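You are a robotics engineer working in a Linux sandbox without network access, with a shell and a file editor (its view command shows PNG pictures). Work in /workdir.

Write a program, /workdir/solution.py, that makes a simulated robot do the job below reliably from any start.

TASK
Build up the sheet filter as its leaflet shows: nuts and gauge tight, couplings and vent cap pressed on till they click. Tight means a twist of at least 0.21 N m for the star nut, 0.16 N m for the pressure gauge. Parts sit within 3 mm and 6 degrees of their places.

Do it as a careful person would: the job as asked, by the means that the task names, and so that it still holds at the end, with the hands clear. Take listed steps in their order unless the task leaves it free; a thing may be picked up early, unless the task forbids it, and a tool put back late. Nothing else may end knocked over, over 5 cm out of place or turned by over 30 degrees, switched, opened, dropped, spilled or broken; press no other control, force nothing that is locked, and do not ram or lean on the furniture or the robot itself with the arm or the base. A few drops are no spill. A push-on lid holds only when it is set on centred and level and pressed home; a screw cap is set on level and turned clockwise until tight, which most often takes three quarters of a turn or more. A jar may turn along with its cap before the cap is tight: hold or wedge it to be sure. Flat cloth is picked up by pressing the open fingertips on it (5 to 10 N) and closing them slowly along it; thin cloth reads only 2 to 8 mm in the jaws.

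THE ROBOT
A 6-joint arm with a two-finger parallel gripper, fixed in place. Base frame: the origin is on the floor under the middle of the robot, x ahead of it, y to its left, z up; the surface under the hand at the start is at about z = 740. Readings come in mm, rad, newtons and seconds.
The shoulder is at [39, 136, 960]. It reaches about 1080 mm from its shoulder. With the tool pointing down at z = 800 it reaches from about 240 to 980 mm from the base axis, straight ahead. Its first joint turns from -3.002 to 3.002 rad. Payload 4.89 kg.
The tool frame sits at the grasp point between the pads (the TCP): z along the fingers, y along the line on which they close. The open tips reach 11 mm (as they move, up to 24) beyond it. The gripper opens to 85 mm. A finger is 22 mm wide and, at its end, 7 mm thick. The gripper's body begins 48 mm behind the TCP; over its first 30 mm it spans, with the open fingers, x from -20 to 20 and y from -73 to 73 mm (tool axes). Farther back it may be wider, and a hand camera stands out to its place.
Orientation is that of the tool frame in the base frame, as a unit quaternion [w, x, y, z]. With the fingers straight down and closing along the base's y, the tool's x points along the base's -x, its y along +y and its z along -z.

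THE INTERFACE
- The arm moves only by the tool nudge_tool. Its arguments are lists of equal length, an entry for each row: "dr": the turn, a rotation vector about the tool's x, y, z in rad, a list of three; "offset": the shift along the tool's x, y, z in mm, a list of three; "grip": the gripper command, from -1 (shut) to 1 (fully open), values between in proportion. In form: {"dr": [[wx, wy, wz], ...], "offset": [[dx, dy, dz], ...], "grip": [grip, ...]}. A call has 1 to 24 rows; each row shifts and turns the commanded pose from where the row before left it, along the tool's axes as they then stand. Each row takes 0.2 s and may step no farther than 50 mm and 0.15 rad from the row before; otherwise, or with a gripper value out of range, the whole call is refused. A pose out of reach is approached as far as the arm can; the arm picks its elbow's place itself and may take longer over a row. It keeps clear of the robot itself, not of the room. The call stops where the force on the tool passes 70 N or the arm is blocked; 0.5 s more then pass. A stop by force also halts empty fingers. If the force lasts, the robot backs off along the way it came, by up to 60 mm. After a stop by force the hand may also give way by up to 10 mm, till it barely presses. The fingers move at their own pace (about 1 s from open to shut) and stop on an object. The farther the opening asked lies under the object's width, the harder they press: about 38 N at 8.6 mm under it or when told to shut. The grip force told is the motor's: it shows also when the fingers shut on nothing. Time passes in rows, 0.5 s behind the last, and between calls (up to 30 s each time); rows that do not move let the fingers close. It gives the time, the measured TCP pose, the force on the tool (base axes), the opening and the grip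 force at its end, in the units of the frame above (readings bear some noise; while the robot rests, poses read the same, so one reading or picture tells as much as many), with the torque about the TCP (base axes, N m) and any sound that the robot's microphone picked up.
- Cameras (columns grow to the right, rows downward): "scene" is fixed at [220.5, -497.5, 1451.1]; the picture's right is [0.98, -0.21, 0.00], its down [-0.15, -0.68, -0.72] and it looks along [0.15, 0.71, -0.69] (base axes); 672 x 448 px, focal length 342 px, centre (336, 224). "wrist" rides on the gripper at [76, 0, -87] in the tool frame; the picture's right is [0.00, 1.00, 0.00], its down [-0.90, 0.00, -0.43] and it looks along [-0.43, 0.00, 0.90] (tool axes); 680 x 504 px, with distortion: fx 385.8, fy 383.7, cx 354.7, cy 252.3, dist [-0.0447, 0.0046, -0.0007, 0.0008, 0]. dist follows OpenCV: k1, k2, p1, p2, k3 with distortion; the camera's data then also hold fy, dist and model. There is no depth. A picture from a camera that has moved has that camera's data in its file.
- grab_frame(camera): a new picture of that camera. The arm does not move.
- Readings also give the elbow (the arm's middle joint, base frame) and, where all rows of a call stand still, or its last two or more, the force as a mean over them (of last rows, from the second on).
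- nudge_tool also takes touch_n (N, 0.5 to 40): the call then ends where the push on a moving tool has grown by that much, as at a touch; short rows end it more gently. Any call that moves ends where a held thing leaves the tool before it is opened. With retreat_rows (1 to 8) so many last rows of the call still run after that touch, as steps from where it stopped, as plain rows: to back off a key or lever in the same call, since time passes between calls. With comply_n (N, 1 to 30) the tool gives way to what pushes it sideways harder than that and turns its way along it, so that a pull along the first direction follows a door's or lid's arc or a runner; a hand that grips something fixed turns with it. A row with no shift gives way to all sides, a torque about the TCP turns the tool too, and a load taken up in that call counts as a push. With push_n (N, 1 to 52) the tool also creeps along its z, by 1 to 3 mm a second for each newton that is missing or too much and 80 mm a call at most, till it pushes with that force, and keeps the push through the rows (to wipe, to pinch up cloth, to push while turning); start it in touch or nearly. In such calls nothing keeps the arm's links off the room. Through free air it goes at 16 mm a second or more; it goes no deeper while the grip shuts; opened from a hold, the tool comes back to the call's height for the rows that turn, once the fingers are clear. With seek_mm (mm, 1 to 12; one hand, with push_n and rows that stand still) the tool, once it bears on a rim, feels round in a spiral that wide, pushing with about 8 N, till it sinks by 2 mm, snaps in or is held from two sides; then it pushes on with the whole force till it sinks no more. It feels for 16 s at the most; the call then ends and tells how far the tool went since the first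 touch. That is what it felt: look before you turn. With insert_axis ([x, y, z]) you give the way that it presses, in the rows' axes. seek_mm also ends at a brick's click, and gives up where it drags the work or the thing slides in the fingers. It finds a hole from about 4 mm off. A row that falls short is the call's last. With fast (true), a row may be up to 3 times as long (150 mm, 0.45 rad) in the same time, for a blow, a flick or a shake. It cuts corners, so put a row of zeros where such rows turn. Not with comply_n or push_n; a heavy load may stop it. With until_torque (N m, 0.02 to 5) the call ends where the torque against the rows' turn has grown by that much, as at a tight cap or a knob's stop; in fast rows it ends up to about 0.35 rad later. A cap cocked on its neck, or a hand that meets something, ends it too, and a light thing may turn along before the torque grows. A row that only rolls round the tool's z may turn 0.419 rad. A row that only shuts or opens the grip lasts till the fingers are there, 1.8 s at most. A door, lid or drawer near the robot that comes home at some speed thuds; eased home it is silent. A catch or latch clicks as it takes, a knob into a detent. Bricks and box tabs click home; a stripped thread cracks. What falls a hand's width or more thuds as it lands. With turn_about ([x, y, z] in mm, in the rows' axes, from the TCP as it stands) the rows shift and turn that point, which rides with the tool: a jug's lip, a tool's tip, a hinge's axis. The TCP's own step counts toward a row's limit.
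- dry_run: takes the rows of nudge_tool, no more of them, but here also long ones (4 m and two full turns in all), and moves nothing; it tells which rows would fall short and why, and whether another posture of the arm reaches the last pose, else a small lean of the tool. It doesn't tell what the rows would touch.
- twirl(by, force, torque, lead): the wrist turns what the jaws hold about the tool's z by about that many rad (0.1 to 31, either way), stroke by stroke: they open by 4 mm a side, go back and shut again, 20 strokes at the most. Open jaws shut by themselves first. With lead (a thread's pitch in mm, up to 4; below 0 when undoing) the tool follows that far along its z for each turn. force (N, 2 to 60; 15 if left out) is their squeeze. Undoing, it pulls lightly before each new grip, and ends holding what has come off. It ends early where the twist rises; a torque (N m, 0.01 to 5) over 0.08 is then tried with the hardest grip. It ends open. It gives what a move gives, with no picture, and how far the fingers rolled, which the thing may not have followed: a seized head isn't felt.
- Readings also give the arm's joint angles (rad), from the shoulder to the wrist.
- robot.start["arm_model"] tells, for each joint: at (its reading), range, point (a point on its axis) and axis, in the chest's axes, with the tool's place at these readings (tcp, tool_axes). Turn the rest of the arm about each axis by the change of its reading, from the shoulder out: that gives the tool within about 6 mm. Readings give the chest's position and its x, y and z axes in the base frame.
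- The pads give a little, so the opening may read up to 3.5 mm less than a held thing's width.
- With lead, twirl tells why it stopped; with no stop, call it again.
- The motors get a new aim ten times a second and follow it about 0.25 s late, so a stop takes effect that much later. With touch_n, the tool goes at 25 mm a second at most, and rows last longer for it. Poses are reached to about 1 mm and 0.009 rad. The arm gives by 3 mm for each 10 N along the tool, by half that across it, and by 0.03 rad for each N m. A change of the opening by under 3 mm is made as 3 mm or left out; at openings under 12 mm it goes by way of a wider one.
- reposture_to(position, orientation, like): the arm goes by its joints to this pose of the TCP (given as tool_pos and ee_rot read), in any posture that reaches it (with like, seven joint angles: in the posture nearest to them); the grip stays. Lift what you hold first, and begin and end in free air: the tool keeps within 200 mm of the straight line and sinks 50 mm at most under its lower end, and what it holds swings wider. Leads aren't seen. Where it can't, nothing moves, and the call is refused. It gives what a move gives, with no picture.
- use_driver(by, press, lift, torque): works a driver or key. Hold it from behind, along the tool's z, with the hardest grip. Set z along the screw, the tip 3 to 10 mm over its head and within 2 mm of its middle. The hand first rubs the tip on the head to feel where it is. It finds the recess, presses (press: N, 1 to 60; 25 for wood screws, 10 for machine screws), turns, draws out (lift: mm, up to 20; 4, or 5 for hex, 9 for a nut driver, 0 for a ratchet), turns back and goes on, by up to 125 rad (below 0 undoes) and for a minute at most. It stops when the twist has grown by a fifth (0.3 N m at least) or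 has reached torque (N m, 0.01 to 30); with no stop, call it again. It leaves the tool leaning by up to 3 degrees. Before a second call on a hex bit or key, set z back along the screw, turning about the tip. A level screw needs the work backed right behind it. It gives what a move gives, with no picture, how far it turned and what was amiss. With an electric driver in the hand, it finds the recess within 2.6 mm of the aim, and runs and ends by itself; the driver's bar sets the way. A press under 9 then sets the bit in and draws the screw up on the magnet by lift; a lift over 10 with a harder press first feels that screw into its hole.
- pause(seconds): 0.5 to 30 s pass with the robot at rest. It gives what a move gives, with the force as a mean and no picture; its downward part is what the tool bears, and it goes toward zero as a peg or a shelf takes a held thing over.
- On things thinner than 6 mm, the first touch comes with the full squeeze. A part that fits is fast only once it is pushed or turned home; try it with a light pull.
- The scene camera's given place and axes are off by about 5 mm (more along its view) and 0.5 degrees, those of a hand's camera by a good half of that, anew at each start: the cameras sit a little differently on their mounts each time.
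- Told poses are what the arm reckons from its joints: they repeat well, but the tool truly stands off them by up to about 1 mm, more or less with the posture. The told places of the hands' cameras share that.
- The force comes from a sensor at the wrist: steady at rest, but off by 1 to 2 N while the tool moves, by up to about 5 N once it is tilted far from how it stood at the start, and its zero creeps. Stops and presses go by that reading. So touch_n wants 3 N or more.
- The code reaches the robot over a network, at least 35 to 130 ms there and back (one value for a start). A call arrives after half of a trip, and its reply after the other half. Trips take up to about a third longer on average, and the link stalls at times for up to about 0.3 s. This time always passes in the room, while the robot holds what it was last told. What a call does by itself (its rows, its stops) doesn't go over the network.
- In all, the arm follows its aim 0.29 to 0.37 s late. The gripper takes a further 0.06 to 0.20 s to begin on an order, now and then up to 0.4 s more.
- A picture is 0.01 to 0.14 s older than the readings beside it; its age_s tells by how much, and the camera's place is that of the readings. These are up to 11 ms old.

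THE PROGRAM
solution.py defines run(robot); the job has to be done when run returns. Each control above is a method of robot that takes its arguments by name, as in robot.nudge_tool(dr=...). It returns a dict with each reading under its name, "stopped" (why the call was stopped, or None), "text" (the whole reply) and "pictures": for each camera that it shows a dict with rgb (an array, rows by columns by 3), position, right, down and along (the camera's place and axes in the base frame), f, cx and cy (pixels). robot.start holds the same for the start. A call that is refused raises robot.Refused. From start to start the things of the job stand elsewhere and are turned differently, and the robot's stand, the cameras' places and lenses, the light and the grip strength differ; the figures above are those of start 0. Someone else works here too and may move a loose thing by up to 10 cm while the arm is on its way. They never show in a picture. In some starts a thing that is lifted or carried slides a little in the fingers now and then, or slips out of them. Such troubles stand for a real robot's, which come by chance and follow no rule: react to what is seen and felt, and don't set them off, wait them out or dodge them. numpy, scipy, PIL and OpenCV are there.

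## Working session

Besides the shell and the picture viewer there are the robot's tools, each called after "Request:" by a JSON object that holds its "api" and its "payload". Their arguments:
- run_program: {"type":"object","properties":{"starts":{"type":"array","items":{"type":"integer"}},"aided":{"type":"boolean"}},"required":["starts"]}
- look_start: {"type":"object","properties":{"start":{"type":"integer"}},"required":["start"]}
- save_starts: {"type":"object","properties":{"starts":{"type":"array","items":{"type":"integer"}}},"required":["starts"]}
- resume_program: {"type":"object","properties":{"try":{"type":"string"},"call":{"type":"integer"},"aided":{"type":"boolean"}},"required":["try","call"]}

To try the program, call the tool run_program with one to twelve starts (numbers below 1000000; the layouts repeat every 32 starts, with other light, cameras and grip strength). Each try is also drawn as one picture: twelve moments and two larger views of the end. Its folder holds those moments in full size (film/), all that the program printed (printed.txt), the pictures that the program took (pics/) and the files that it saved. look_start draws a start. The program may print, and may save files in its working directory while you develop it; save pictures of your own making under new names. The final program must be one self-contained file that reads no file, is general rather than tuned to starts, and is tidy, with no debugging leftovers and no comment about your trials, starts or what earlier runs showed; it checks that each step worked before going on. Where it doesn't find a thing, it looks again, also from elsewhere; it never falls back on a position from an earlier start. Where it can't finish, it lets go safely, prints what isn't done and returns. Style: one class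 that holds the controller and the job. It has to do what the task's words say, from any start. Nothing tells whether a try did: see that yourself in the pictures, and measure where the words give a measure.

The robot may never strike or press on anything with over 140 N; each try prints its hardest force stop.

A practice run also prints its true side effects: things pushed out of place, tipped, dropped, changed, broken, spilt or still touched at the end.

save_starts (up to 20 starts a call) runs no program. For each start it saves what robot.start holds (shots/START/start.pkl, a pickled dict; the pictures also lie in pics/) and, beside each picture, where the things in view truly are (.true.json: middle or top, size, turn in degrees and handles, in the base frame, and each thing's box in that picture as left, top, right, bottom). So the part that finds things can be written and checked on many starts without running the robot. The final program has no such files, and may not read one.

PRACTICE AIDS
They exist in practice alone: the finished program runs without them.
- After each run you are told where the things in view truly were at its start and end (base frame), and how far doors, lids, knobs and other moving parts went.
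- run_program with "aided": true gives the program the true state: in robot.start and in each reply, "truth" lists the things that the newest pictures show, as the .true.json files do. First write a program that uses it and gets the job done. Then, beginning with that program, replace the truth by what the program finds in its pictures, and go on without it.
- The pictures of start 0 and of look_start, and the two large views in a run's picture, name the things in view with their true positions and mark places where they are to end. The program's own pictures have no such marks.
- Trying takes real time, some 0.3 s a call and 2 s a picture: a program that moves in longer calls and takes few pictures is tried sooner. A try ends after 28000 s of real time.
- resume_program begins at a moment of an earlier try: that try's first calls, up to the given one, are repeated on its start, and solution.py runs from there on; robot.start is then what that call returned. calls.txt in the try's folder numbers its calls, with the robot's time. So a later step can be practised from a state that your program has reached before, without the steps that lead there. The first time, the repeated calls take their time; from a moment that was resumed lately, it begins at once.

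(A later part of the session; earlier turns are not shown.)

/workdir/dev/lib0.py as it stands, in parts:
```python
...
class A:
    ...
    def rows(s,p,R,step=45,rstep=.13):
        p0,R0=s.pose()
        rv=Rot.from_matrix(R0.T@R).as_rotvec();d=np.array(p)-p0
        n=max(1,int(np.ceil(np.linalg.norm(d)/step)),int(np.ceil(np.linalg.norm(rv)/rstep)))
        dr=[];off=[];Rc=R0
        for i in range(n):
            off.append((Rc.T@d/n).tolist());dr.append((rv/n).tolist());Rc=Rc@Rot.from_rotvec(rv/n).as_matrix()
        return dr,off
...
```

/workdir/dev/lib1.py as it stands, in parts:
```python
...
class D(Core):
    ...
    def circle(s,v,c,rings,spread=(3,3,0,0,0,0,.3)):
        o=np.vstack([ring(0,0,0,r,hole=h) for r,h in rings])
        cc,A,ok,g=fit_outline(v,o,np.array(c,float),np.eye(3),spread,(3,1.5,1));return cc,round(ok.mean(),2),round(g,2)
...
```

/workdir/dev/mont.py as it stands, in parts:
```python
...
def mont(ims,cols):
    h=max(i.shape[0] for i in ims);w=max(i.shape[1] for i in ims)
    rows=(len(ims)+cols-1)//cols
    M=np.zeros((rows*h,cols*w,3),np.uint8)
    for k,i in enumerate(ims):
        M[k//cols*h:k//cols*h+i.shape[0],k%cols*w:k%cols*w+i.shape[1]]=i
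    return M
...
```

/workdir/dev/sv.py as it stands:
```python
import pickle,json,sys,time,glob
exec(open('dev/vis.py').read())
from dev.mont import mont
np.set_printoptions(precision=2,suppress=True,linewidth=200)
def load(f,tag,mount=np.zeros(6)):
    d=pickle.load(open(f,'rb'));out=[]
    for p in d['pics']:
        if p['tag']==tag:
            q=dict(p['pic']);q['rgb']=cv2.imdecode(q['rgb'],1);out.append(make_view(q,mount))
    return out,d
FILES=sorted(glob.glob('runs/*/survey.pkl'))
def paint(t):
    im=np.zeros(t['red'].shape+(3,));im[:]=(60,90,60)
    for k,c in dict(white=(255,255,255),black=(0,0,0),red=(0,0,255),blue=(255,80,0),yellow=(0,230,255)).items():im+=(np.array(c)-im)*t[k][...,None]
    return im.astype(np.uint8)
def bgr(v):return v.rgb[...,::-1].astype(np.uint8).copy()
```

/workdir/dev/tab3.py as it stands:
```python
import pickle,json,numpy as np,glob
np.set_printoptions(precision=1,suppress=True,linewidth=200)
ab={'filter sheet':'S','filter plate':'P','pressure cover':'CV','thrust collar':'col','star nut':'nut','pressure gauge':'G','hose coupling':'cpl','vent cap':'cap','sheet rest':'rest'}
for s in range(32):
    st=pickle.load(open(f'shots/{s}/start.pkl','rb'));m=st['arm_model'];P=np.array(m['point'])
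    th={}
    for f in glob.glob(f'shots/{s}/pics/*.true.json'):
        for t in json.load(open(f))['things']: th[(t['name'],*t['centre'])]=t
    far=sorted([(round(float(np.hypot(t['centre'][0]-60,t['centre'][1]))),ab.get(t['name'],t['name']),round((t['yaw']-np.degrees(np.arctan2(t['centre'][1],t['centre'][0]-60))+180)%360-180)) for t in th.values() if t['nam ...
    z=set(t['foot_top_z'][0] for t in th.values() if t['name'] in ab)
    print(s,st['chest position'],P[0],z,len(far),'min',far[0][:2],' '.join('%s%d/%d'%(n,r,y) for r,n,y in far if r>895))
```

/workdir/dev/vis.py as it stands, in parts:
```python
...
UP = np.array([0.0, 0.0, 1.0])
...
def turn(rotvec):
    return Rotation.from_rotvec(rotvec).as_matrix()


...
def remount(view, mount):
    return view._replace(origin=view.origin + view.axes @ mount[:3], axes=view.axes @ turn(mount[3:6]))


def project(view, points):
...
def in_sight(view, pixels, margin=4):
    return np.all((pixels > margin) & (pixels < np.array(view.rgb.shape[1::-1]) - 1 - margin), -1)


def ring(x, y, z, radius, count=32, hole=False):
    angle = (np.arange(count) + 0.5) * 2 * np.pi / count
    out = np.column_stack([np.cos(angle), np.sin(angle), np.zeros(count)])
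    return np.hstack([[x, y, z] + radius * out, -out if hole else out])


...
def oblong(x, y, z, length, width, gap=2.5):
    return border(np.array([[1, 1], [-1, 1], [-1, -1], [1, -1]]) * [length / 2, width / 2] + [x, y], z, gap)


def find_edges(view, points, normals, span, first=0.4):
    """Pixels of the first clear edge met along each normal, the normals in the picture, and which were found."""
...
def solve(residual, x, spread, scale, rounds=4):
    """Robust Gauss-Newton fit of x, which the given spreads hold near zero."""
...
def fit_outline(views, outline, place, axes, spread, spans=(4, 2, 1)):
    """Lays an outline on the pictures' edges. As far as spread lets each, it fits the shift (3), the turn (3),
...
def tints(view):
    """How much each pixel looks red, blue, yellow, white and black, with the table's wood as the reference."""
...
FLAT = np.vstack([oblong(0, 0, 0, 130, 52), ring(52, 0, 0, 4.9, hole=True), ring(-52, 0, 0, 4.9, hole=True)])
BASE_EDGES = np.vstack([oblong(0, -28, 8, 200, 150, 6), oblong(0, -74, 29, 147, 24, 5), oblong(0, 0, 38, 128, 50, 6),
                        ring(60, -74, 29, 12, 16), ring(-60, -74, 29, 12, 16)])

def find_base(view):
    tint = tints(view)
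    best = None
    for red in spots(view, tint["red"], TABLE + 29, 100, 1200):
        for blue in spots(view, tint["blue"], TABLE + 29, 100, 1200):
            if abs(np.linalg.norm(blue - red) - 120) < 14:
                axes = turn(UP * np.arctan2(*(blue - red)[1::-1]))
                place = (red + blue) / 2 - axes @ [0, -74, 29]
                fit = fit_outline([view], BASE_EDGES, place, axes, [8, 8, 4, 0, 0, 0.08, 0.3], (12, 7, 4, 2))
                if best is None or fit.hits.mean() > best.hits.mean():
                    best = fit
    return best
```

View /workdir/start0/pics/000_scene.png

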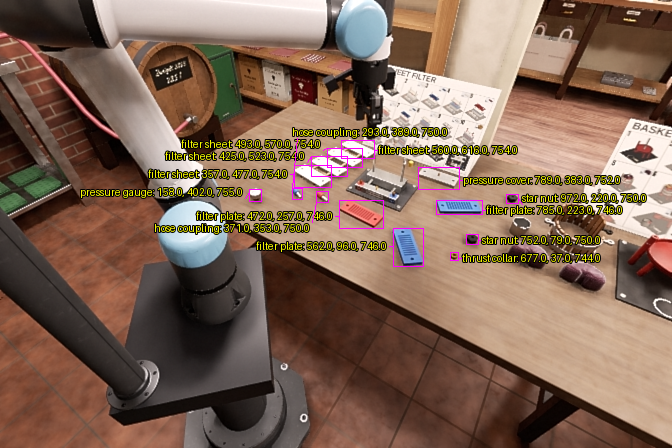

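View /workdir/start0/pics/000_wrist.png

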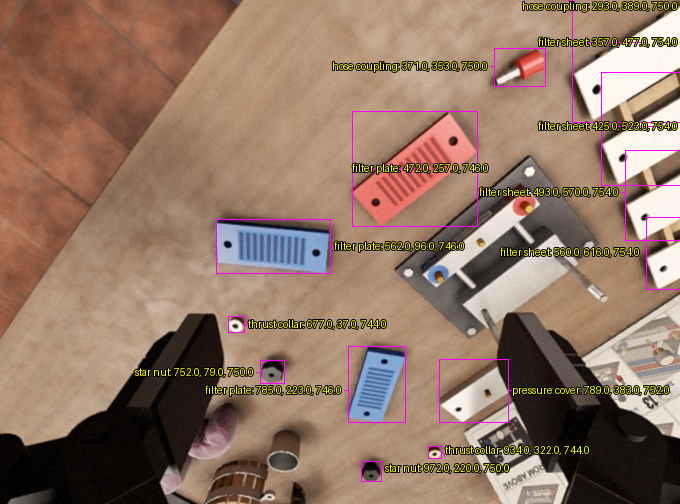

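```bash
cd /workdir; export OMP_NUM_THREADS=1 OPENBLAS_NUM_THREADS=1; python dev/tab3.py; python - <<'E'
import json
d=json.load(open('shots/0/pics/000_wrist.true.json'))
for t in d['things']:print(t)
print({k:v for k,v in d.items() if k!='things'})
import pickle
st=pickle.load(open('shots/0/start.pkl','rb'));print(st.keys());print(st['arm_model'])
E
```

```text
0 [-0.3, 0.1, 960.1] [60.  0.  0.] {752.0, 740.0} 15 min (414, 'G') col931/-113 nut938/-130
1 [0.0, 0.0, 960.0] [60.  0.  0.] {752.0, 740.0} 14 min (577, 'P') CV909/-71 nut934/-59
2 [0.1, 0.1, 960.0] [60.  0.  0.] {752.0, 740.0} 12 min (522, 'cpl') 
3 [-0.0, 0.2, 960.0] [60.  0.  0.] {752.0, 740.0} 14 min (505, 'G') P901/-123 CV982/-70 nut1061/154
4 [0.0, -0.1, 960.0] [60.  0.  0.] {752.0, 740.0} 14 min (541, 'P') G967/162 nut1046/-115
5 [0.1, -0.0, 960.0] [60.  0.  0.] {752.0, 740.0} 16 min (440, 'col') P910/-138
6 [0.0, 0.1, 959.9] [60.  0.  0.] {752.0, 740.0} 16 min (356, 'cpl') nut921/-148
7 [-0.0, 0.1, 959.9] [60.  0.  0.] {752.0, 740.0} 15 min (454, 'nut') 
8 [-0.0, 0.2, 960.1] [60.  0.  0.] {752.0, 740.0} 15 min (519, 'G') CV911/39
9 [-0.0, 0.0, 960.0] [60.  0.  0.] {752.0, 740.0} 16 min (400, 'cpl') col905/80
10 [0.1, 0.1, 959.9] [60.  0.  0.] {752.0, 740.0} 15 min (509, 'P') 
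11 [-0.0, -0.1, 960.1] [60.  0.  0.] {752.0, 740.0} 16 min (468, 'P') cap926/119 CV1046/-46
12 [0.2, 0.0, 959.8] [60.  0.  0.] {752.0, 740.0} 16 min (351, 'col') col944/0
13 [0.1, -0.1, 960.0] [60.  0.  0.] {752.0, 740.0} 13 min (442, 'P') P965/40
14 [-0.1, -0.0, 959.9] [60.  0.  0.] {752.0, 740.0} 13 min (522, 'col') CV896/-167 G969/66
15 [-0.1, 0.0, 960.0] [60.  0.  0.] {752.0, 740.0} 16 min (381, 'cap') P941/-8
16 [0.0, -0.2, 960.0] [60.  0.  0.] {752.0, 740.0} 16 min (425, 'col') P918/25
17 [0.0, 0.1, 960.1] [60.  0.  0.] {752.0, 740.0} 13 min (529, 'P') 
18 [0.2, -0.0, 960.1] [60.  0.  0.] {752.0, 740.0} 16 min (402, 'S') 
19 [0.1, 0.2, 960.2] [60.  0.  0.] {752.0, 740.0} 16 min (578, 'S') cap897/-85 col916/-168 nut964/88 G977/-163
20 [0.0, 0.1, 959.9] [60.  0.  0.] {752.0, 740.0} 16 min (423, 'G') cpl969/-179
21 [0.0, -0.1, 960.0] [60.  0.  0.] {752.0, 740.0} 15 min (556, 'P') S898/-104 cap908/-11 CV920/-73 G948/174 P1020/-74
22 [0.2, 0.1, 960.1] [60.  0.  0.] {752.0, 740.0} 16 min (566, 'S') nut977/-156 CV1043/-46
23 [0.1, -0.1, 959.9] [60.  0.  0.] {752.0, 740.0} 15 min (457, 'P') P1000/46
24 [0.0, 0.1, 960.0] [60.  0.  0.] {752.0, 740.0} 16 min (522, 'S') col977/3
25 [-0.0, -0.1, 960.0] [60.  0.  0.] {752.0, 740.0} 16 min (411, 'P') nut932/158
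26 [-0.1, 0.1, 960.0] [60.  0.  0.] {752.0, 740.0} 16 min (516, 'cpl') nut945/146 CV1037/122
27 [-0.1, 0.1, 959.9] [60.  0.  0.] {752.0, 740.0} 13 min (396, 'cpl') nut938/114
28 [0.0, 0.0, 960.1] [60.  0.  0.] {752.0, 740.0} 16 min (524, 'S') CV1004/-77
29 [0.0, -0.1, 959.9] [60.  0.  0.] {752.0, 740.0} 15 min (518, 'col') P971/-146 cpl1010/-158
30 [-0.0, 0.1, 960.1] [60.  0.  0.] {752.0, 740.0} 16 min (391, 'cpl') 
31 [-0.1, 0.2, 959.8] [60.  0.  0.] {752.0, 740.0} 16 min (406, 'G') nut961/121 nut964/-95
{'name': 'filter sheet', 'centre': [357.0, 477.0, 754.0], 'size': [130.0, 52.0, 4.0], 'yaw': -56.0, 'tilt': 0, 'foot_top_z': [752.0, 756.0], 'box': [572, -14, 719, 122]}
{'name': 'filter plate', 'centre': [562.0, 96.0, 746.0], 'size': [130.0, 52.0, 12.0], 'yaw': 84.0, 'tilt': 0, 'foot_top_z': [740.0, 752.0], 'box': [216, 219, 330, 273]}
{'name': 'filter sheet', 'centre': [425.0, 523.0, 754.0], 'size': [130.0, 52.0, 4.0], 'yaw': -56.0, 'tilt': 0, 'foot_top_z': [752.0, 756.0], 'box': [601, 72, 720, 185]}
{'name': 'filter plate', 'centre': [472.0, 257.0, 746.0], 'size': [130.0, 52.0, 12.0], 'yaw': -50.0, 'tilt': 0, 'foot_top_z': [740.0, 752.0], 'box': [352, 111, 477, 226]}
{'name': 'filter sheet', 'centre': [493.0, 570.0, 754.0], 'size': [130.0, 52.0, 4.0], 'yaw': -56.0, 'tilt': 0, 'foot_top_z': [752.0, 756.0], 'box': [625, 150, 721, 240]}
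{'name': 'filter plate', 'centre': [785.0, 223.0, 746.0], 'size': [130.0, 52.0, 12.0], 'yaw': -13.0, 'tilt': 0, 'foot_top_z': [740.0, 752.0], 'box': [348, 346, 405, 422]}
{'name': 'filter sheet', 'centre': [560.0, 616.0, 754.0], 'size': [130.0, 52.0, 4.0], 'yaw': -56.0, 'tilt': 0, 'foot_top_z': [752.0, 756.0], 'box': [646, 217, 721, 289]}
{'name': 'pressure cover', 'centre': [789.0, 383.0, 752.0], 'size': [130.0, 52.0, 25.0], 'yaw': 136.0, 'tilt': 0, 'foot_top_z': [740.0, 765.0], 'box': [439, 359, 508, 422]}
{'name': 'thrust collar', 'centre': [934.0, 322.0, 744.0], 'size': [19.0, 19.0, 9.0], 'yaw': -93.0, 'tilt': 0, 'foot_top_z': [740.0, 749.0], 'box': [428, 446, 441, 458]}
{'name': 'thrust collar', 'centre': [677.0, 37.0, 744.0], 'size': [19.0, 19.0, 9.0], 'yaw': 88.0, 'tilt': 0, 'foot_top_z': [740.0, 749.0], 'box': [228, 316, 244, 332]}
{'name': 'star nut', 'centre': [752.0, 79.0, 750.0], 'size': [32.0, 28.0, 20.0], 'yaw': 137.0, 'tilt': 0, 'foot_top_z': [740.0, 760.0], 'box': [260, 360, 284, 383]}
{'name': 'star nut', 'centre': [972.0, 220.0, 750.0], 'size': [32.0, 28.0, 20.0], 'yaw': -116.0, 'tilt': 0, 'foot_top_z': [740.0, 760.0], 'box': [361, 461, 381, 481]}
{'name': 'pressure gauge', 'centre': [158.0, 402.0, 755.0], 'size': [36.0, 36.0, 30.0], 'yaw': -73.0, 'tilt': 0, 'foot_top_z': [740.0, 770.0]}
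{'name': 'hose coupling', 'centre': [371.0, 353.0, 750.0], 'size': [21.0, 21.0, 44.0], 'yaw': -63.0, 'tilt': 90, 'foot_top_z': [740.0, 761.0], 'box': [494, 48, 545, 86]}
{'name': 'hose coupling', 'centre': [293.0, 389.0, 750.0], 'size': [21.0, 21.0, 44.0], 'yaw': -71.0, 'tilt': 90, 'foot_top_z': [740.0, 761.0], 'box': [543, -21, 598, -6]}
{'time_s': 0.0}
dict_keys(['stopped', 'text', 'clock', 'tool_pos', 'ee_rot', 'contact_force', 'wrist_torque', 'gripper_width', 'gripper_force', 'joint angles', 'elbow', 'chest position', 'chest axes', 'pictures', 'arm_model'])
{'at': [0.15237, -0.18466, 0.0, 1.89997, 1.71653, 1.57115, 0.15219], 'range': [[-2.96706, 2.96706], [-1.65806, 1.95477], [0.0, 0.0], [0.03491, 2.86234], [-1.15192, 4.76475], [-2.96706, 2.96706], [-3.05433, 3.05433]], 'point': [[60.0, 0.0, 0.0], [39.0, 136.4, 0.0], [39.0, 136.4, 0.0], [-18.2, -4.9, 417.8], [365.2, 54.0, 361.3], [345.9, 179.5, 361.3], [444.9, 194.7, 261.4]], 'axis': [[0.0, 0.0, 1.0], [-0.1518, 0.9884, 0.0], [0.0, 0.0, 0.0], [-0.1518, 0.9884, 0.0], [0.1518, -0.9884, 0.0], [-0.9884, -0.1518, -0.0011], [0.0012, -0.0002, -1.0]], 'slides': [False, False, False, False, False, False, False], 'tcp': [445.1, 194.6, 119.4], 'tool_axes': [[-1.0, -0.0002, -0.0012], [-0.0002, 1.0, -0.0002], [0.0012, -0.0002, -1.0]]}
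```

```bash
cd /workdir; export OMP_NUM_THREADS=1 OPENBLAS_NUM_THREADS=1; cat > dev/t.py <<'E'
from dev.sv import *
V,d=load(FILES[1],'survey');print(FILES)
cv2.imwrite('dev/a.png',cv2.resize(mont([bgr(v) for v in V]+[bgr(v) for v in load(FILES[1],'cal')[0][:2]],4),None,fx=.7,fy=.7,interpolation=cv2.INTER_AREA))
E
python -m dev.t
```

```text
['runs/019_start1/survey.pkl', 'runs/020_start0/survey.pkl', 'runs/020_start11/survey.pkl', 'runs/020_start19/survey.pkl', 'runs/020_start20/survey.pkl', 'runs/020_start21/survey.pkl', 'runs/020_start22/survey.pkl', 'runs/020_start26/survey.pkl', 'runs/020_start29/survey.pkl', 'runs/020_start4/survey.pkl']
```

View /workdir/dev/a.png

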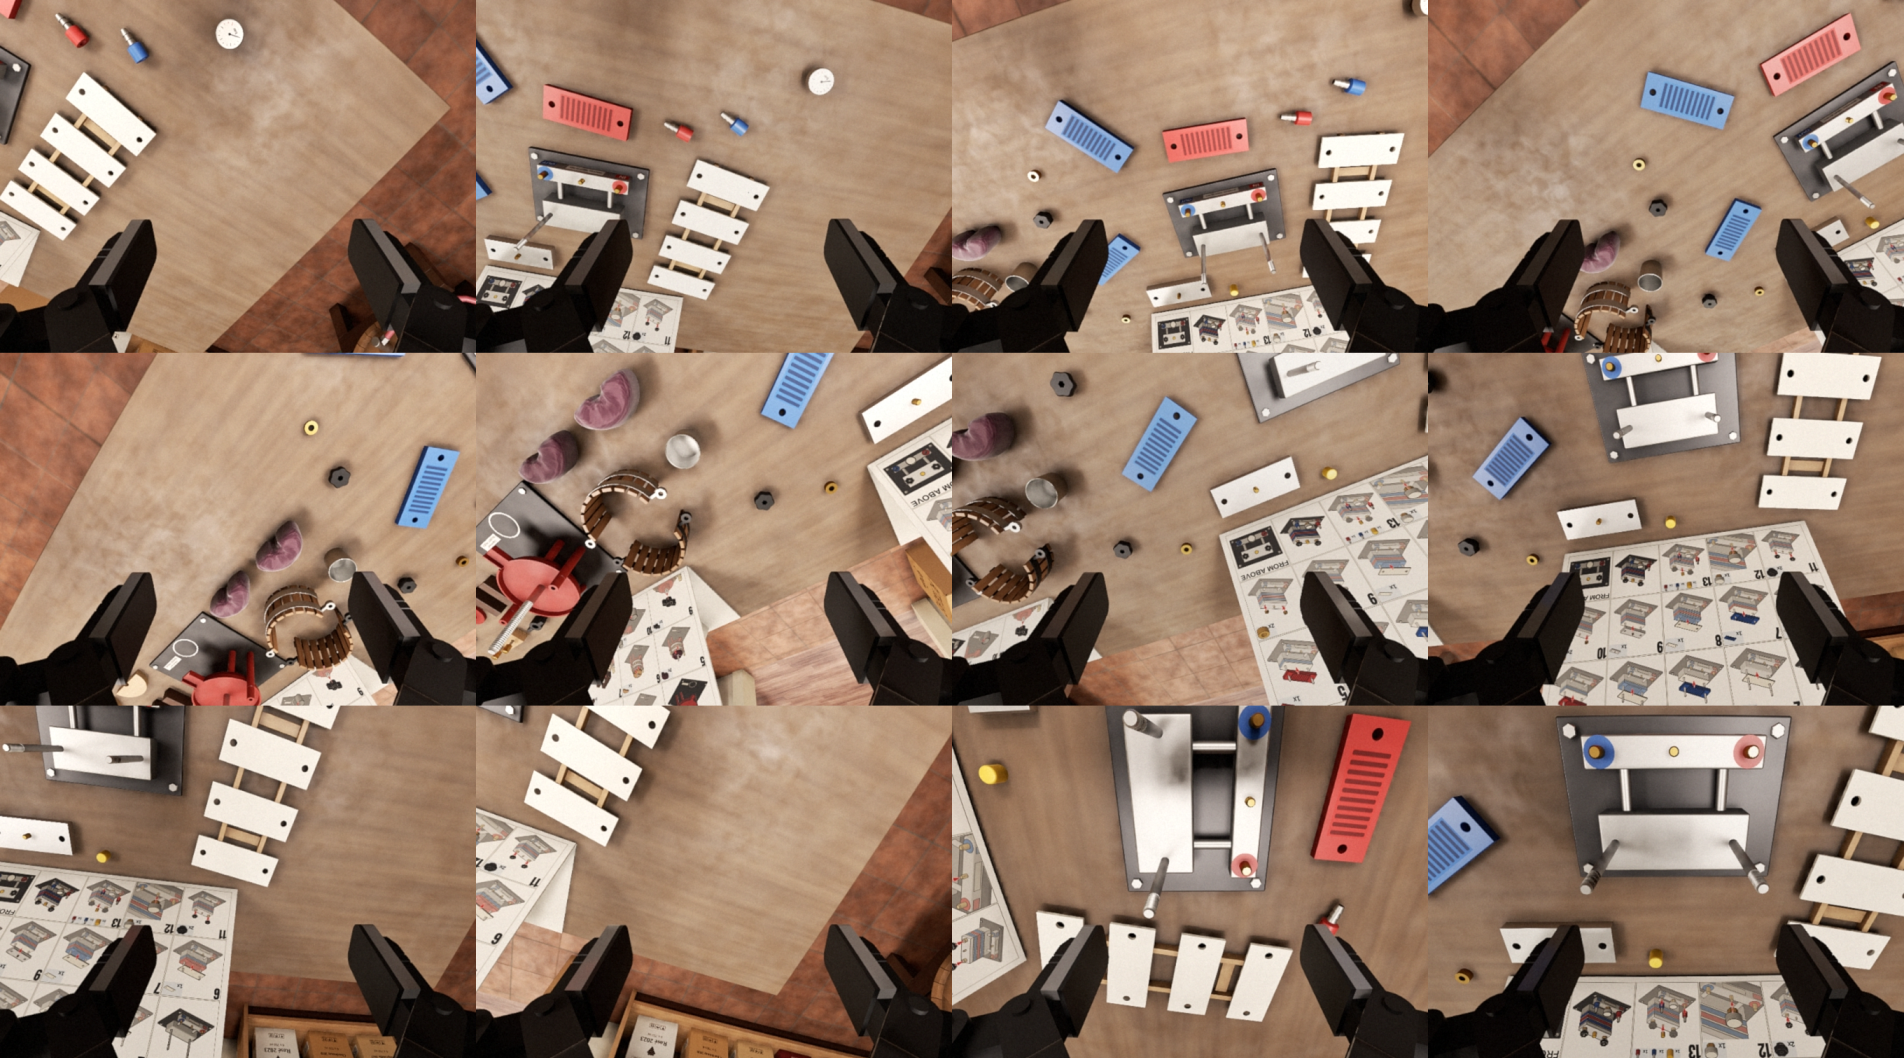

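```bash
cd /workdir; export OMP_NUM_THREADS=1 OPENBLAS_NUM_THREADS=1; cat >> dev/sv.py <<'E'
def overlay(v,outlines,k=3,box=None,col=(0,255,0)):
    im=cv2.resize(bgr(v),None,fx=k,fy=k,interpolation=cv2.INTER_CUBIC);P=[]
    for pts in outlines:
        p=(project(v,pts)+.5)*k-.5;P.append(p)
        for q in p:cv2.circle(im,(int(q[0]*16),int(q[1]*16)),16,col,-1,cv2.LINE_AA,4)
    if box=='auto':
        P=np.vstack(P);a=np.maximum(P.min(0)-30,0).astype(int);b=(P.max(0)+30).astype(int);im=im[a[1]:b[1],a[0]:b[0]]
    return im
E
cat > dev/t.py <<'E'
from dev.sv import *
CAL=np.array([-1.587,.488,4.114,-.00236,.00288,.00152]);O=np.array([597.88,385.84,740]);A=turn(UP*np.radians(-45.04))
V,d=load(FILES[1],'cal',CAL)
F=dict(plate=oblong(0,-28,8,200,150,6),man=oblong(0,-74,29,147,24,5),block=oblong(0,0,38,128,50,6),dr=ring(-60,-74,29,12,20),db=ring(60,-74,29,12,20),
 pr=ring(-60,-74,43,5,12),pb=ring(60,-74,43,5,12),stud=ring(0,-74,39.5,4,12),r0=ring(-52,0,128,3,12),r1=ring(52,0,128,3,12))
cv2.imwrite('dev/a.png',mont([overlay(v,[O+e[:,:3]@A.T for e in F.values()],3,'auto') for v in V[1:3]],2))
E
python -m dev.t
```

```text
(no output)
```

View /workdir/dev/a.png

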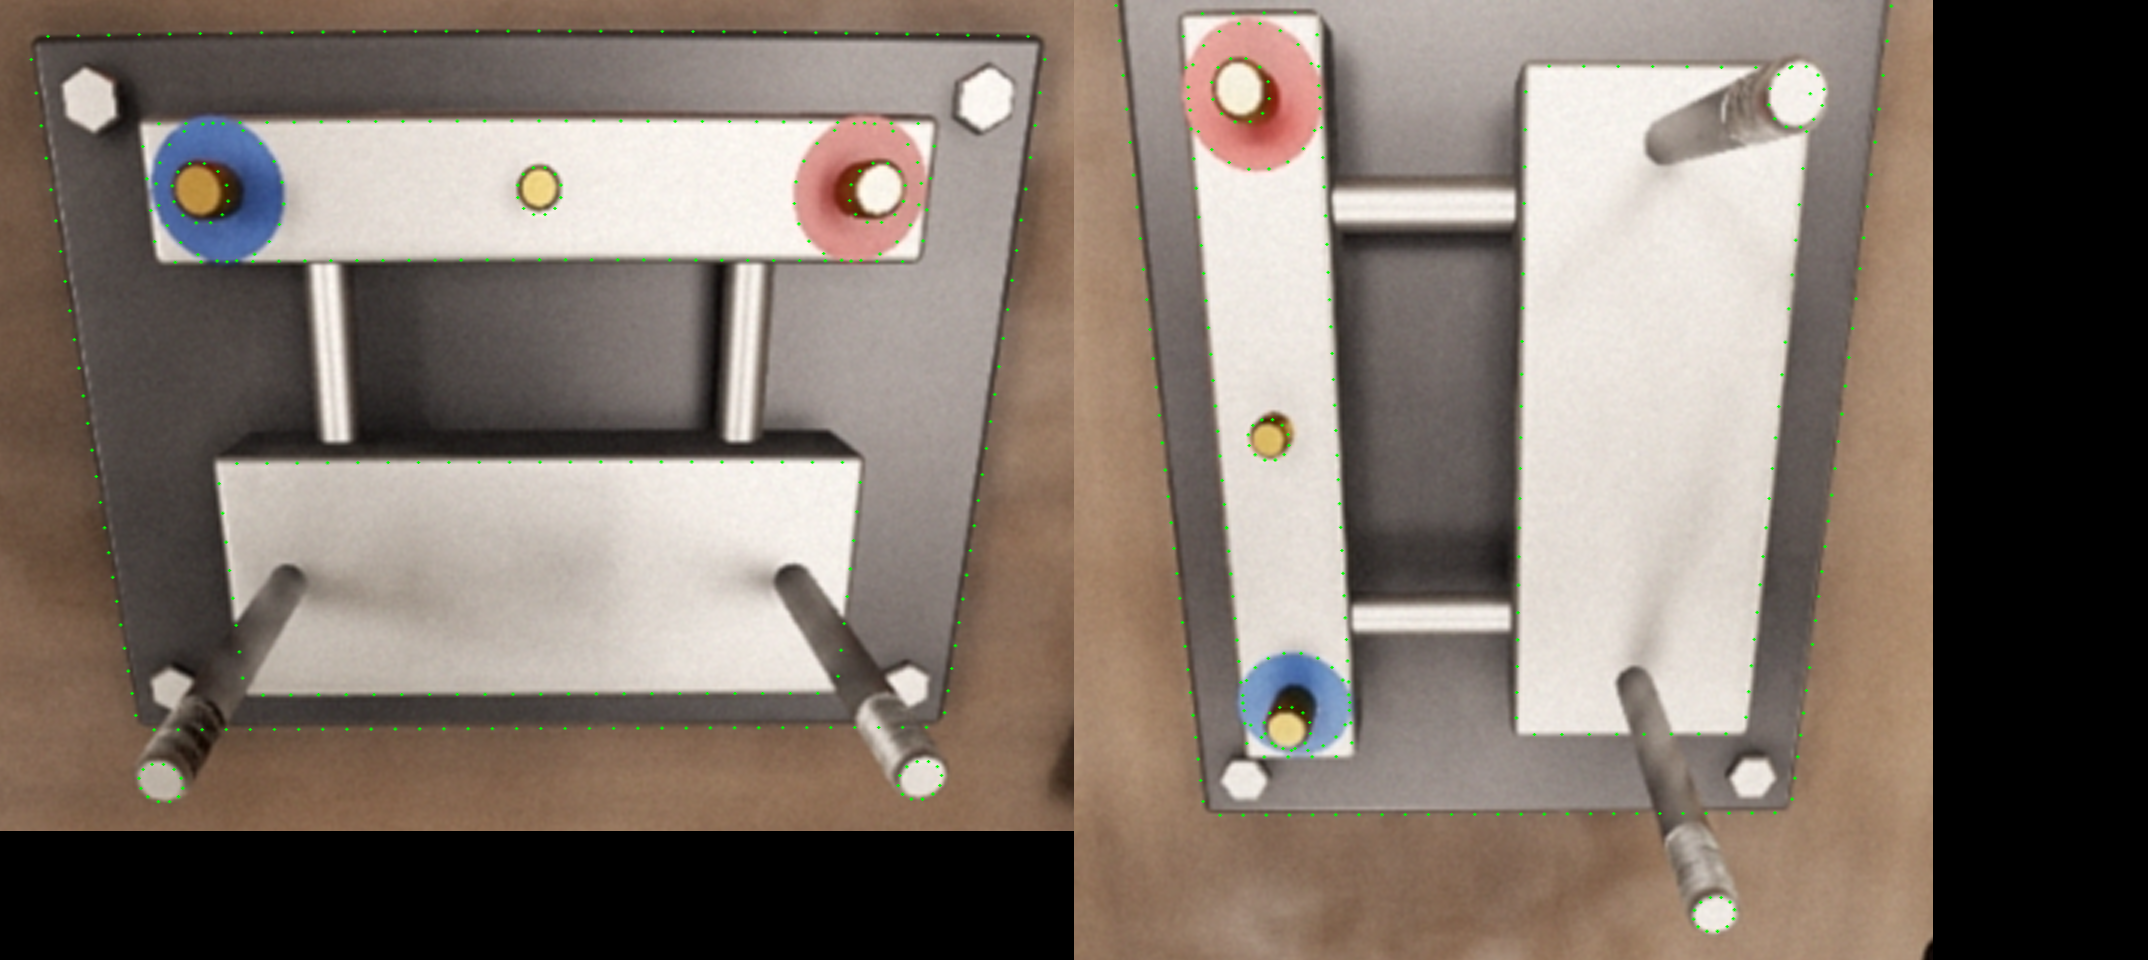

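```bash
cd /workdir; export OMP_NUM_THREADS=1 OPENBLAS_NUM_THREADS=1; cat > dev/t.py <<'E'
from dev.sv import *
# feature: kind, params
P=dict(plate=[0,-28.5,8,198,148.5],man=[0,-74.2,29.5,147.5,25],block=[0,0,38,128.5,50.5],disc=[60,-74,29.8,12.3],port=[60,-74,43,4.2],stud=[0,-74,39.5,3],rod=[52,0,128,3.3])
def feat(k,p):
    if len(p)==5:return oblong(*p,6)
    if k=='stud':return ring(*p,12)
    n=20 if k=='disc' else 14
    return np.vstack([ring(*p,n),ring(-p[0],*p[1:],n)])
D=[load(f,'cal') for f in FILES]
st=[]
for V,d in D:
    o,A=d['base'];use=np.vstack([feat(k,P[k]) for k in ('plate','man','block','disc')])
    fit=fit_outline(V,use,o,A,[6,6,0,0,0,.03,.3,3,3,6,.006,.006,.006],(12,8,5,3,2,1))
    print(fit.place,fit.hits.mean(1),round(fit.growth,2),fit.mount[:3],fit.mount[3:]*1e3);st.append(fit)
for it in range(3):
    res={k:[] for k in P}
    for i,(V,d) in enumerate(D):
        W=[remount(v,st[i].mount) for v in V]
        use=np.vstack([feat(k,P[k]) for k in ('man','block','disc','port','rod','rod')])
        fit=fit_outline(W,use,st[i].place,st[i].axes,[6,6,0,0,0,.03,.3,3,3,6,.006,.006,.006],(2,1.5,1))
        st[i]=fit=fit._replace(mount=fit.mount+st[i].mount)
        if it==2:print(fit.place,fit.hits.mean(1),round(fit.growth,2),fit.mount[:3],fit.mount[3:]*1e3)
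        W=[remount(v,fit.mount) for v in V]
        for k,p in P.items():
            p=np.array(p,float);e=feat(k,p);n=e[:,3:]@fit.axes.T;pts=fit.place+e[:,:3]@fit.axes.T
            found=[find_edges(v,pts+fit.growth*n,n,1.5) for v in W]
            def r(x):
                q=e.copy()
                q[:,1]+=x[1];q[:,2]+=x[2]
                if len(p)==5:q[:,0]+=x[0]+x[3]/2*e[:,3];q[:,1]+=x[4]/2*e[:,4]
                else:q[:,0]+=x[0]*(np.sign(e[:,0]) if k!='stud' else 1);q[:,:3]+=x[3]*e[:,3:]
                pts=fit.place+q[:,:3]@fit.axes.T+fit.growth*n
                return np.concatenate([np.sum((project(v,pts)-a)*b,1)*c for v,(a,b,c) in zip(W,found)])
            x=solve(r,np.zeros(len(p)),np.ones(len(p))*2,.8,6);res[k].append([*x,np.mean((np.abs(r(x))<.7)&(r(x)!=0))])
    for k in P:
        m=np.median(res[k],0);print(k,np.array(P[k])+m[:-1],'d',m,np.std(res[k],0))
        if k=='block':m[:3]=0
        if k=='rod':m[:3]=0
        P[k]=list(np.array(P[k])+m[:-1])
E
python -m dev.t
```

```text
[633.48 491.6  740.  ] [0.7  0.81 0.76 0.75 0.78] -0.17 [-0.29  2.29 -1.55] [ 3.06  0.56 -0.3 ]
[598.29 385.98 740.  ] [0.72 0.77 0.68 0.72 0.81] -0.13 [-1.88  2.23  3.17] [1.51 3.07 2.49]
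[704.7  350.52 740.  ] [0.74 0.85 0.74 0.83 0.89] -0.3 [ 0.41  0.21 -4.87] [-1.3   1.02  0.75]
[632.55 420.36 740.  ] [0.67 0.81 0.6  0.65 0.83] -0.09 [0.77 2.59 3.75] [ 2.11  0.82 -0.83]
[695.79  49.41 740.  ] [0.63 0.79 0.66 0.71] -0.06 [ 0.26  4.36 -5.22] [ 5.27 -0.33 -0.45]
[632.6  491.13 740.  ] [0.74 0.81 0.73 0.72 0.82] -0.08 [ 0.56  1.9  -7.04] [ 0.43 -0.3   0.48]
[669.31 455.68 740.  ] [0.66 0.75 0.66 0.71 0.81] -0.06 [0.32 1.93 1.08] [1.45 0.97 0.74]
[704.29 348.38 740.  ] [0.56 0.74 0.57 0.57 0.63] 0.05 [2.57 2.8  0.19] [-2.89  3.18  0.98]
[ 533.55 -533.48  740.  ] [0.75 0.74 0.74 0.78 0.79] -0.24 [-2.79 -1.58 -4.45] [-1.08  1.56  1.89]
[739.01 384.35 740.  ] [0.76 0.83 0.78 0.81 0.92] -0.18 [-1.24 -1.42 -4.3 ] [ 4.45 -0.39 -0.13]
plate [  0.13 -28.19   7.59 197.53 147.35] d [ 0.13  0.31 -0.41 -0.47 -1.15  0.67] [0.09 0.31 0.61 0.71 0.4  0.09]
man [  0.26 -73.8   29.24 146.97  24.9 ] d [ 0.26  0.4  -0.26 -0.53 -0.1   0.86] [0.08 0.05 0.46 0.28 0.18 0.03]
block [  0.29   0.06  37.22 128.76  50.81] d [ 0.29  0.06 -0.78  0.26  0.31  0.83] [0.1  0.1  0.41 0.27 0.26 0.05]
disc [ 59.89 -74.14  30.81  12.51] d [-0.11 -0.14  1.01  0.21  0.75] [0.11 0.08 0.47 0.08 0.04]
port [ 59.98 -74.11  43.76   4.09] d [-0.02 -0.11  0.76 -0.11  0.94] [0.08 0.04 0.43 0.03 0.03]
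stud [ -0.02 -74.11  39.35   3.02] d [-0.02 -0.11 -0.15  0.02  0.81] [0.06 0.05 0.48 0.06 0.05]
rod [ 52.02  -0.05 128.07   3.28] d [ 0.02 -0.05  0.07 -0.02  0.94] [0.05 0.05 0.1  0.02 0.02]
plate [  0.2  -28.16   7.2  197.83 147.24] d [ 0.08  0.03 -0.39  0.3  -0.1   0.68] [0.09 0.11 0.6  0.48 0.34 0.07]
man [  0.33 -73.77  29.14 146.91  24.92] d [ 0.07  0.03 -0.1  -0.06  0.02  0.86] [0.08 0.04 0.3  0.21 0.13 0.02]
block [  0.32   0.11  37.19 128.79  50.93] d [ 0.32  0.11 -0.81  0.04  0.12  0.83] [0.08 0.08 0.29 0.18 0.23 0.05]
disc [ 59.87 -74.14  31.    12.52] d [-0.01 -0.    0.18  0.01  0.78] [0.08 0.06 0.3  0.09 0.04]
port [ 59.96 -74.08  43.89   4.1 ] d [-0.03  0.03  0.12  0.01  0.96] [0.07 0.02 0.28 0.02 0.03]
stud [  0.   -74.1   39.37   3.03] d [0.02 0.01 0.02 0.01 0.82] [0.03 0.03 0.34 0.08 0.04]
rod [ 52.    -0.04 128.1    3.28] d [-0.   -0.04  0.1  -0.    0.94] [0.06 0.06 0.12 0.02 0.02]
[633.24 491.47 740.  ] [0.84 0.93 0.93 0.91 0.94] -0.21 [-0.44  1.23 -0.15] [ 0.88  1.88 -2.18]
[598.1  385.59 740.  ] [0.84 0.97 0.93 0.91 0.95] -0.21 [-1.87  0.86  4.44] [-2.05  2.27  5.4 ]
[704.34 350.45 740.  ] [0.85 0.95 0.9  0.89 0.93] -0.28 [ 0.28 -0.45 -3.5 ] [-2.14  0.84  2.19]
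[632.21 420.5  740.  ] [0.74 0.92 0.9  0.84 0.9 ] -0.18 [0.9  1.68 5.53] [ 0.54  0.83 -2.55]
[695.47  49.48 740.  ] [0.83 0.95 0.95 0.9 ] -0.17 [-0.46  2.34 -3.52] [ 0.45  3.16 -1.3 ]
[632.47 490.86 740.  ] [0.84 0.96 0.94 0.92 0.94] -0.19 [ 0.8   0.26 -5.44] [-3.67 -1.06  0.85]
[669.05 455.57 740.  ] [0.8  0.95 0.91 0.91 0.94] -0.18 [-0.07  0.52  2.53] [-1.97  2.31  1.49]
[703.92 348.24 740.  ] [0.82 0.94 0.81 0.87 0.95] -0.13 [2.92 2.04 1.82] [-3.93  1.77  0.9 ]
[ 533.85 -533.68  740.  ] [0.92 0.9  0.84 0.95 0.95] -0.24 [-2.45 -2.51 -3.34] [-3.24 -0.06  4.28]
[738.74 384.37 740.  ] [0.79 0.92 0.93 0.89 0.93] -0.22 [-1.22 -2.54 -2.91] [ 1.98  0.16 -1.92]
plate [  0.22 -28.15   7.16 197.89 147.25] d [ 0.01  0.01 -0.04  0.06  0.01  0.68] [0.1  0.11 0.58 0.47 0.32 0.07]
man [  0.34 -73.75  29.15 146.91  24.94] d [ 0.01  0.02  0.01 -0.    0.02  0.86] [0.08 0.04 0.28 0.19 0.13 0.02]
block [  0.33   0.12  37.19 128.79  50.95] d [ 0.33  0.12 -0.81 -0.    0.02  0.83] [0.08 0.08 0.27 0.16 0.23 0.05]
disc [ 59.86 -74.12  31.01  12.52] d [-0.01  0.02  0.02  0.    0.79] [0.08 0.06 0.29 0.09 0.04]
port [ 59.95 -74.06  43.93   4.11] d [-0.01  0.02  0.05  0.    0.96] [0.06 0.02 0.26 0.02 0.03]
stud [  0.01 -74.08  39.4    3.03] d [0.01 0.02 0.04 0.01 0.82] [0.03 0.03 0.32 0.09 0.04]
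rod [ 51.99  -0.03 128.11   3.28] d [-0.01 -0.03  0.11  0.01  0.93] [0.06 0.05 0.11 0.02 0.02]
```

```bash
cd /workdir; export OMP_NUM_THREADS=1 OPENBLAS_NUM_THREADS=1; python - <<'E'
import re
s=open('dev/vis.py').read()
a=s.index('BASE_EDGES =');b=s.index('def find_base')
s=s[:a]+'''BASE_FACES = np.vstack([oblong(0, -74, 29.2, 147, 25, 6), oblong(0, 0, 37.2, 128.8, 51, 6),
                        ring(60, -74, 31, 12.5, 20), ring(-60, -74, 31, 12.5, 20)])
BASE_EDGES = np.vstack([oblong(0, -28, 7.2, 198, 147.3, 6), BASE_FACES])
BASE_MARKS = np.vstack([ring(52, 0, 128, 3.3), ring(-52, 0, 128, 3.3), ring(60, -74, 44, 4.1, 20),
                        ring(-60, -74, 44, 4.1, 20), ring(0, -74, 39.4, 3, 12)])


'''+s[b:]
s=s.replace('TABLE + 29','TABLE + 31').replace('[0, -74, 29]','[0, -74, 31]')
open('dev/vis.py','w').write(s)
E
cat > dev/t.py <<'E'
from dev.sv import *
out={}
for f in FILES:
    V,d=load(f,'cal');o,A=d['base'];S=[6,6,0,0,0,.03,.3,3,3,6,.005,.005,.005]
    a=fit_outline(V,BASE_EDGES,o,A,S,(12,8,5,3,2))
    b=fit_outline(V,BASE_MARKS,a.place,a.axes,S,(2,1.5,1)) if 0 else fit_outline([remount(v,a.mount) for v in V],BASE_MARKS,a.place,a.axes,S,(2,1.5,1))
    m=a.mount+b.mount
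    print(f[5:16],b.place,round(np.degrees(np.arctan2(b.axes[1,0],b.axes[0,0])),2),a.hits.mean().round(2),b.hits.mean(1),round(b.growth,2),m[:3],m[3:]*1e3,[(t['centre'],t['yaw']) for t in d['truth'] if 'base' in t['name'] or 'stand' in t['name'] or 'frame' in t['name']])
    out[f]=(b.place,b.axes,m)
print(set(t['name'] for t in d['truth']))
pickle.dump(out,open('dev/cal.pkl','wb'))
E
python -m dev.t
cat > dev/t2.py <<'E'
from dev.sv import *
C=pickle.load(open('dev/cal.pkl','rb'));rows=[]
for name in sys.argv[1:]:
  ims=[]
  for f in FILES:
    V,d=load(f,'survey',C[f][2]);k=0
    for t in d['truth']:
        if t['name']!=name:continue
        for v in V:
            p=project(v,np.array(t['centre'],float))
            if in_sight(v,p,24) and p[1]<330 and k<4:
                x,y=p.astype(int);k+=1
                a=bgr(v)[y-24:y+24,x-24:x+24];b=paint(tints(v))[y-24:y+24,x-24:x+24]
                ims.append(cv2.resize(np.vstack([a,b]),None,fx=2,fy=2,interpolation=cv2.INTER_CUBIC))
  rows.append(mont(ims[:40],20))
cv2.imwrite('dev/a.png',np.vstack(rows))
E
python -m dev.t2 'thrust collar' 'pressure gauge' 'star nut'
```

```text
019_start1/ [633.26 491.41 740.  ] -44.91 0.79 [0.95 0.99 0.97 0.97 0.97] -0.21 [-0.35  1.26 -0.1 ] [ 1.2   0.9  -0.44] []
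020_start0/ [597.96 385.62 740.  ] -45.05 0.77 [0.95 1.   0.97 0.94 0.97] -0.23 [-1.99  0.94  4.56] [-1.34  3.51  2.76] []
020_start11 [704.24 350.5  740.  ] -45.37 0.82 [0.91 0.99 1.   0.97 0.99] -0.24 [ 0.22 -0.5  -3.37] [-2.22  1.27  1.13] []
020_start19 [632.26 420.5  740.  ] -44.9 0.76 [0.9  0.98 0.93 0.96 0.96] -0.18 [0.95 1.62 5.49] [ 0.28  0.2  -1.45] []
020_start20 [695.4   49.47 740.  ] -89.84 0.77 [0.89 1.   0.95 0.9 ] -0.19 [-0.41  2.35 -3.47] [0.81 2.57 0.55] []
020_start21 [632.43 490.85 740.  ] -45.43 0.81 [0.87 1.   0.97 0.97 0.98] -0.21 [ 0.72  0.34 -5.38] [-3.08 -0.51  0.34] []
020_start22 [668.99 455.55 740.  ] -45.03 0.8 [0.91 0.97 0.97 0.97 0.97] -0.2 [-0.01  0.57  2.6 ] [-1.59  1.98  1.28] []
020_start26 [703.9  348.26 740.  ] -45.21 0.71 [0.86 1.   0.84 0.97 0.98] -0.16 [2.83 2.04 1.81] [-3.89  2.32  0.91] []
020_start29 [ 533.86 -533.83  740.  ] 44.56 0.8 [0.99 0.97 0.9  1.   1.  ] -0.24 [-2.6  -2.38 -3.18] [-2.48  1.28  2.35] []
020_start4/ [738.76 384.38 740.  ] -45.08 0.83 [0.84 0.98 0.97 0.96 0.97] -0.21 [-1.16 -2.56 -2.92] [ 1.99 -0.45 -0.81] []
{'sheet rest', 'filter sheet', 'must cup', 'vent cap', 'pressure gauge', 'thrust collar', 'filter plate', 'pressure cover', 'mash bag', 'hose coupling', 'filter leaflet', 'star nut', 'silver-hooped basket half'}
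```

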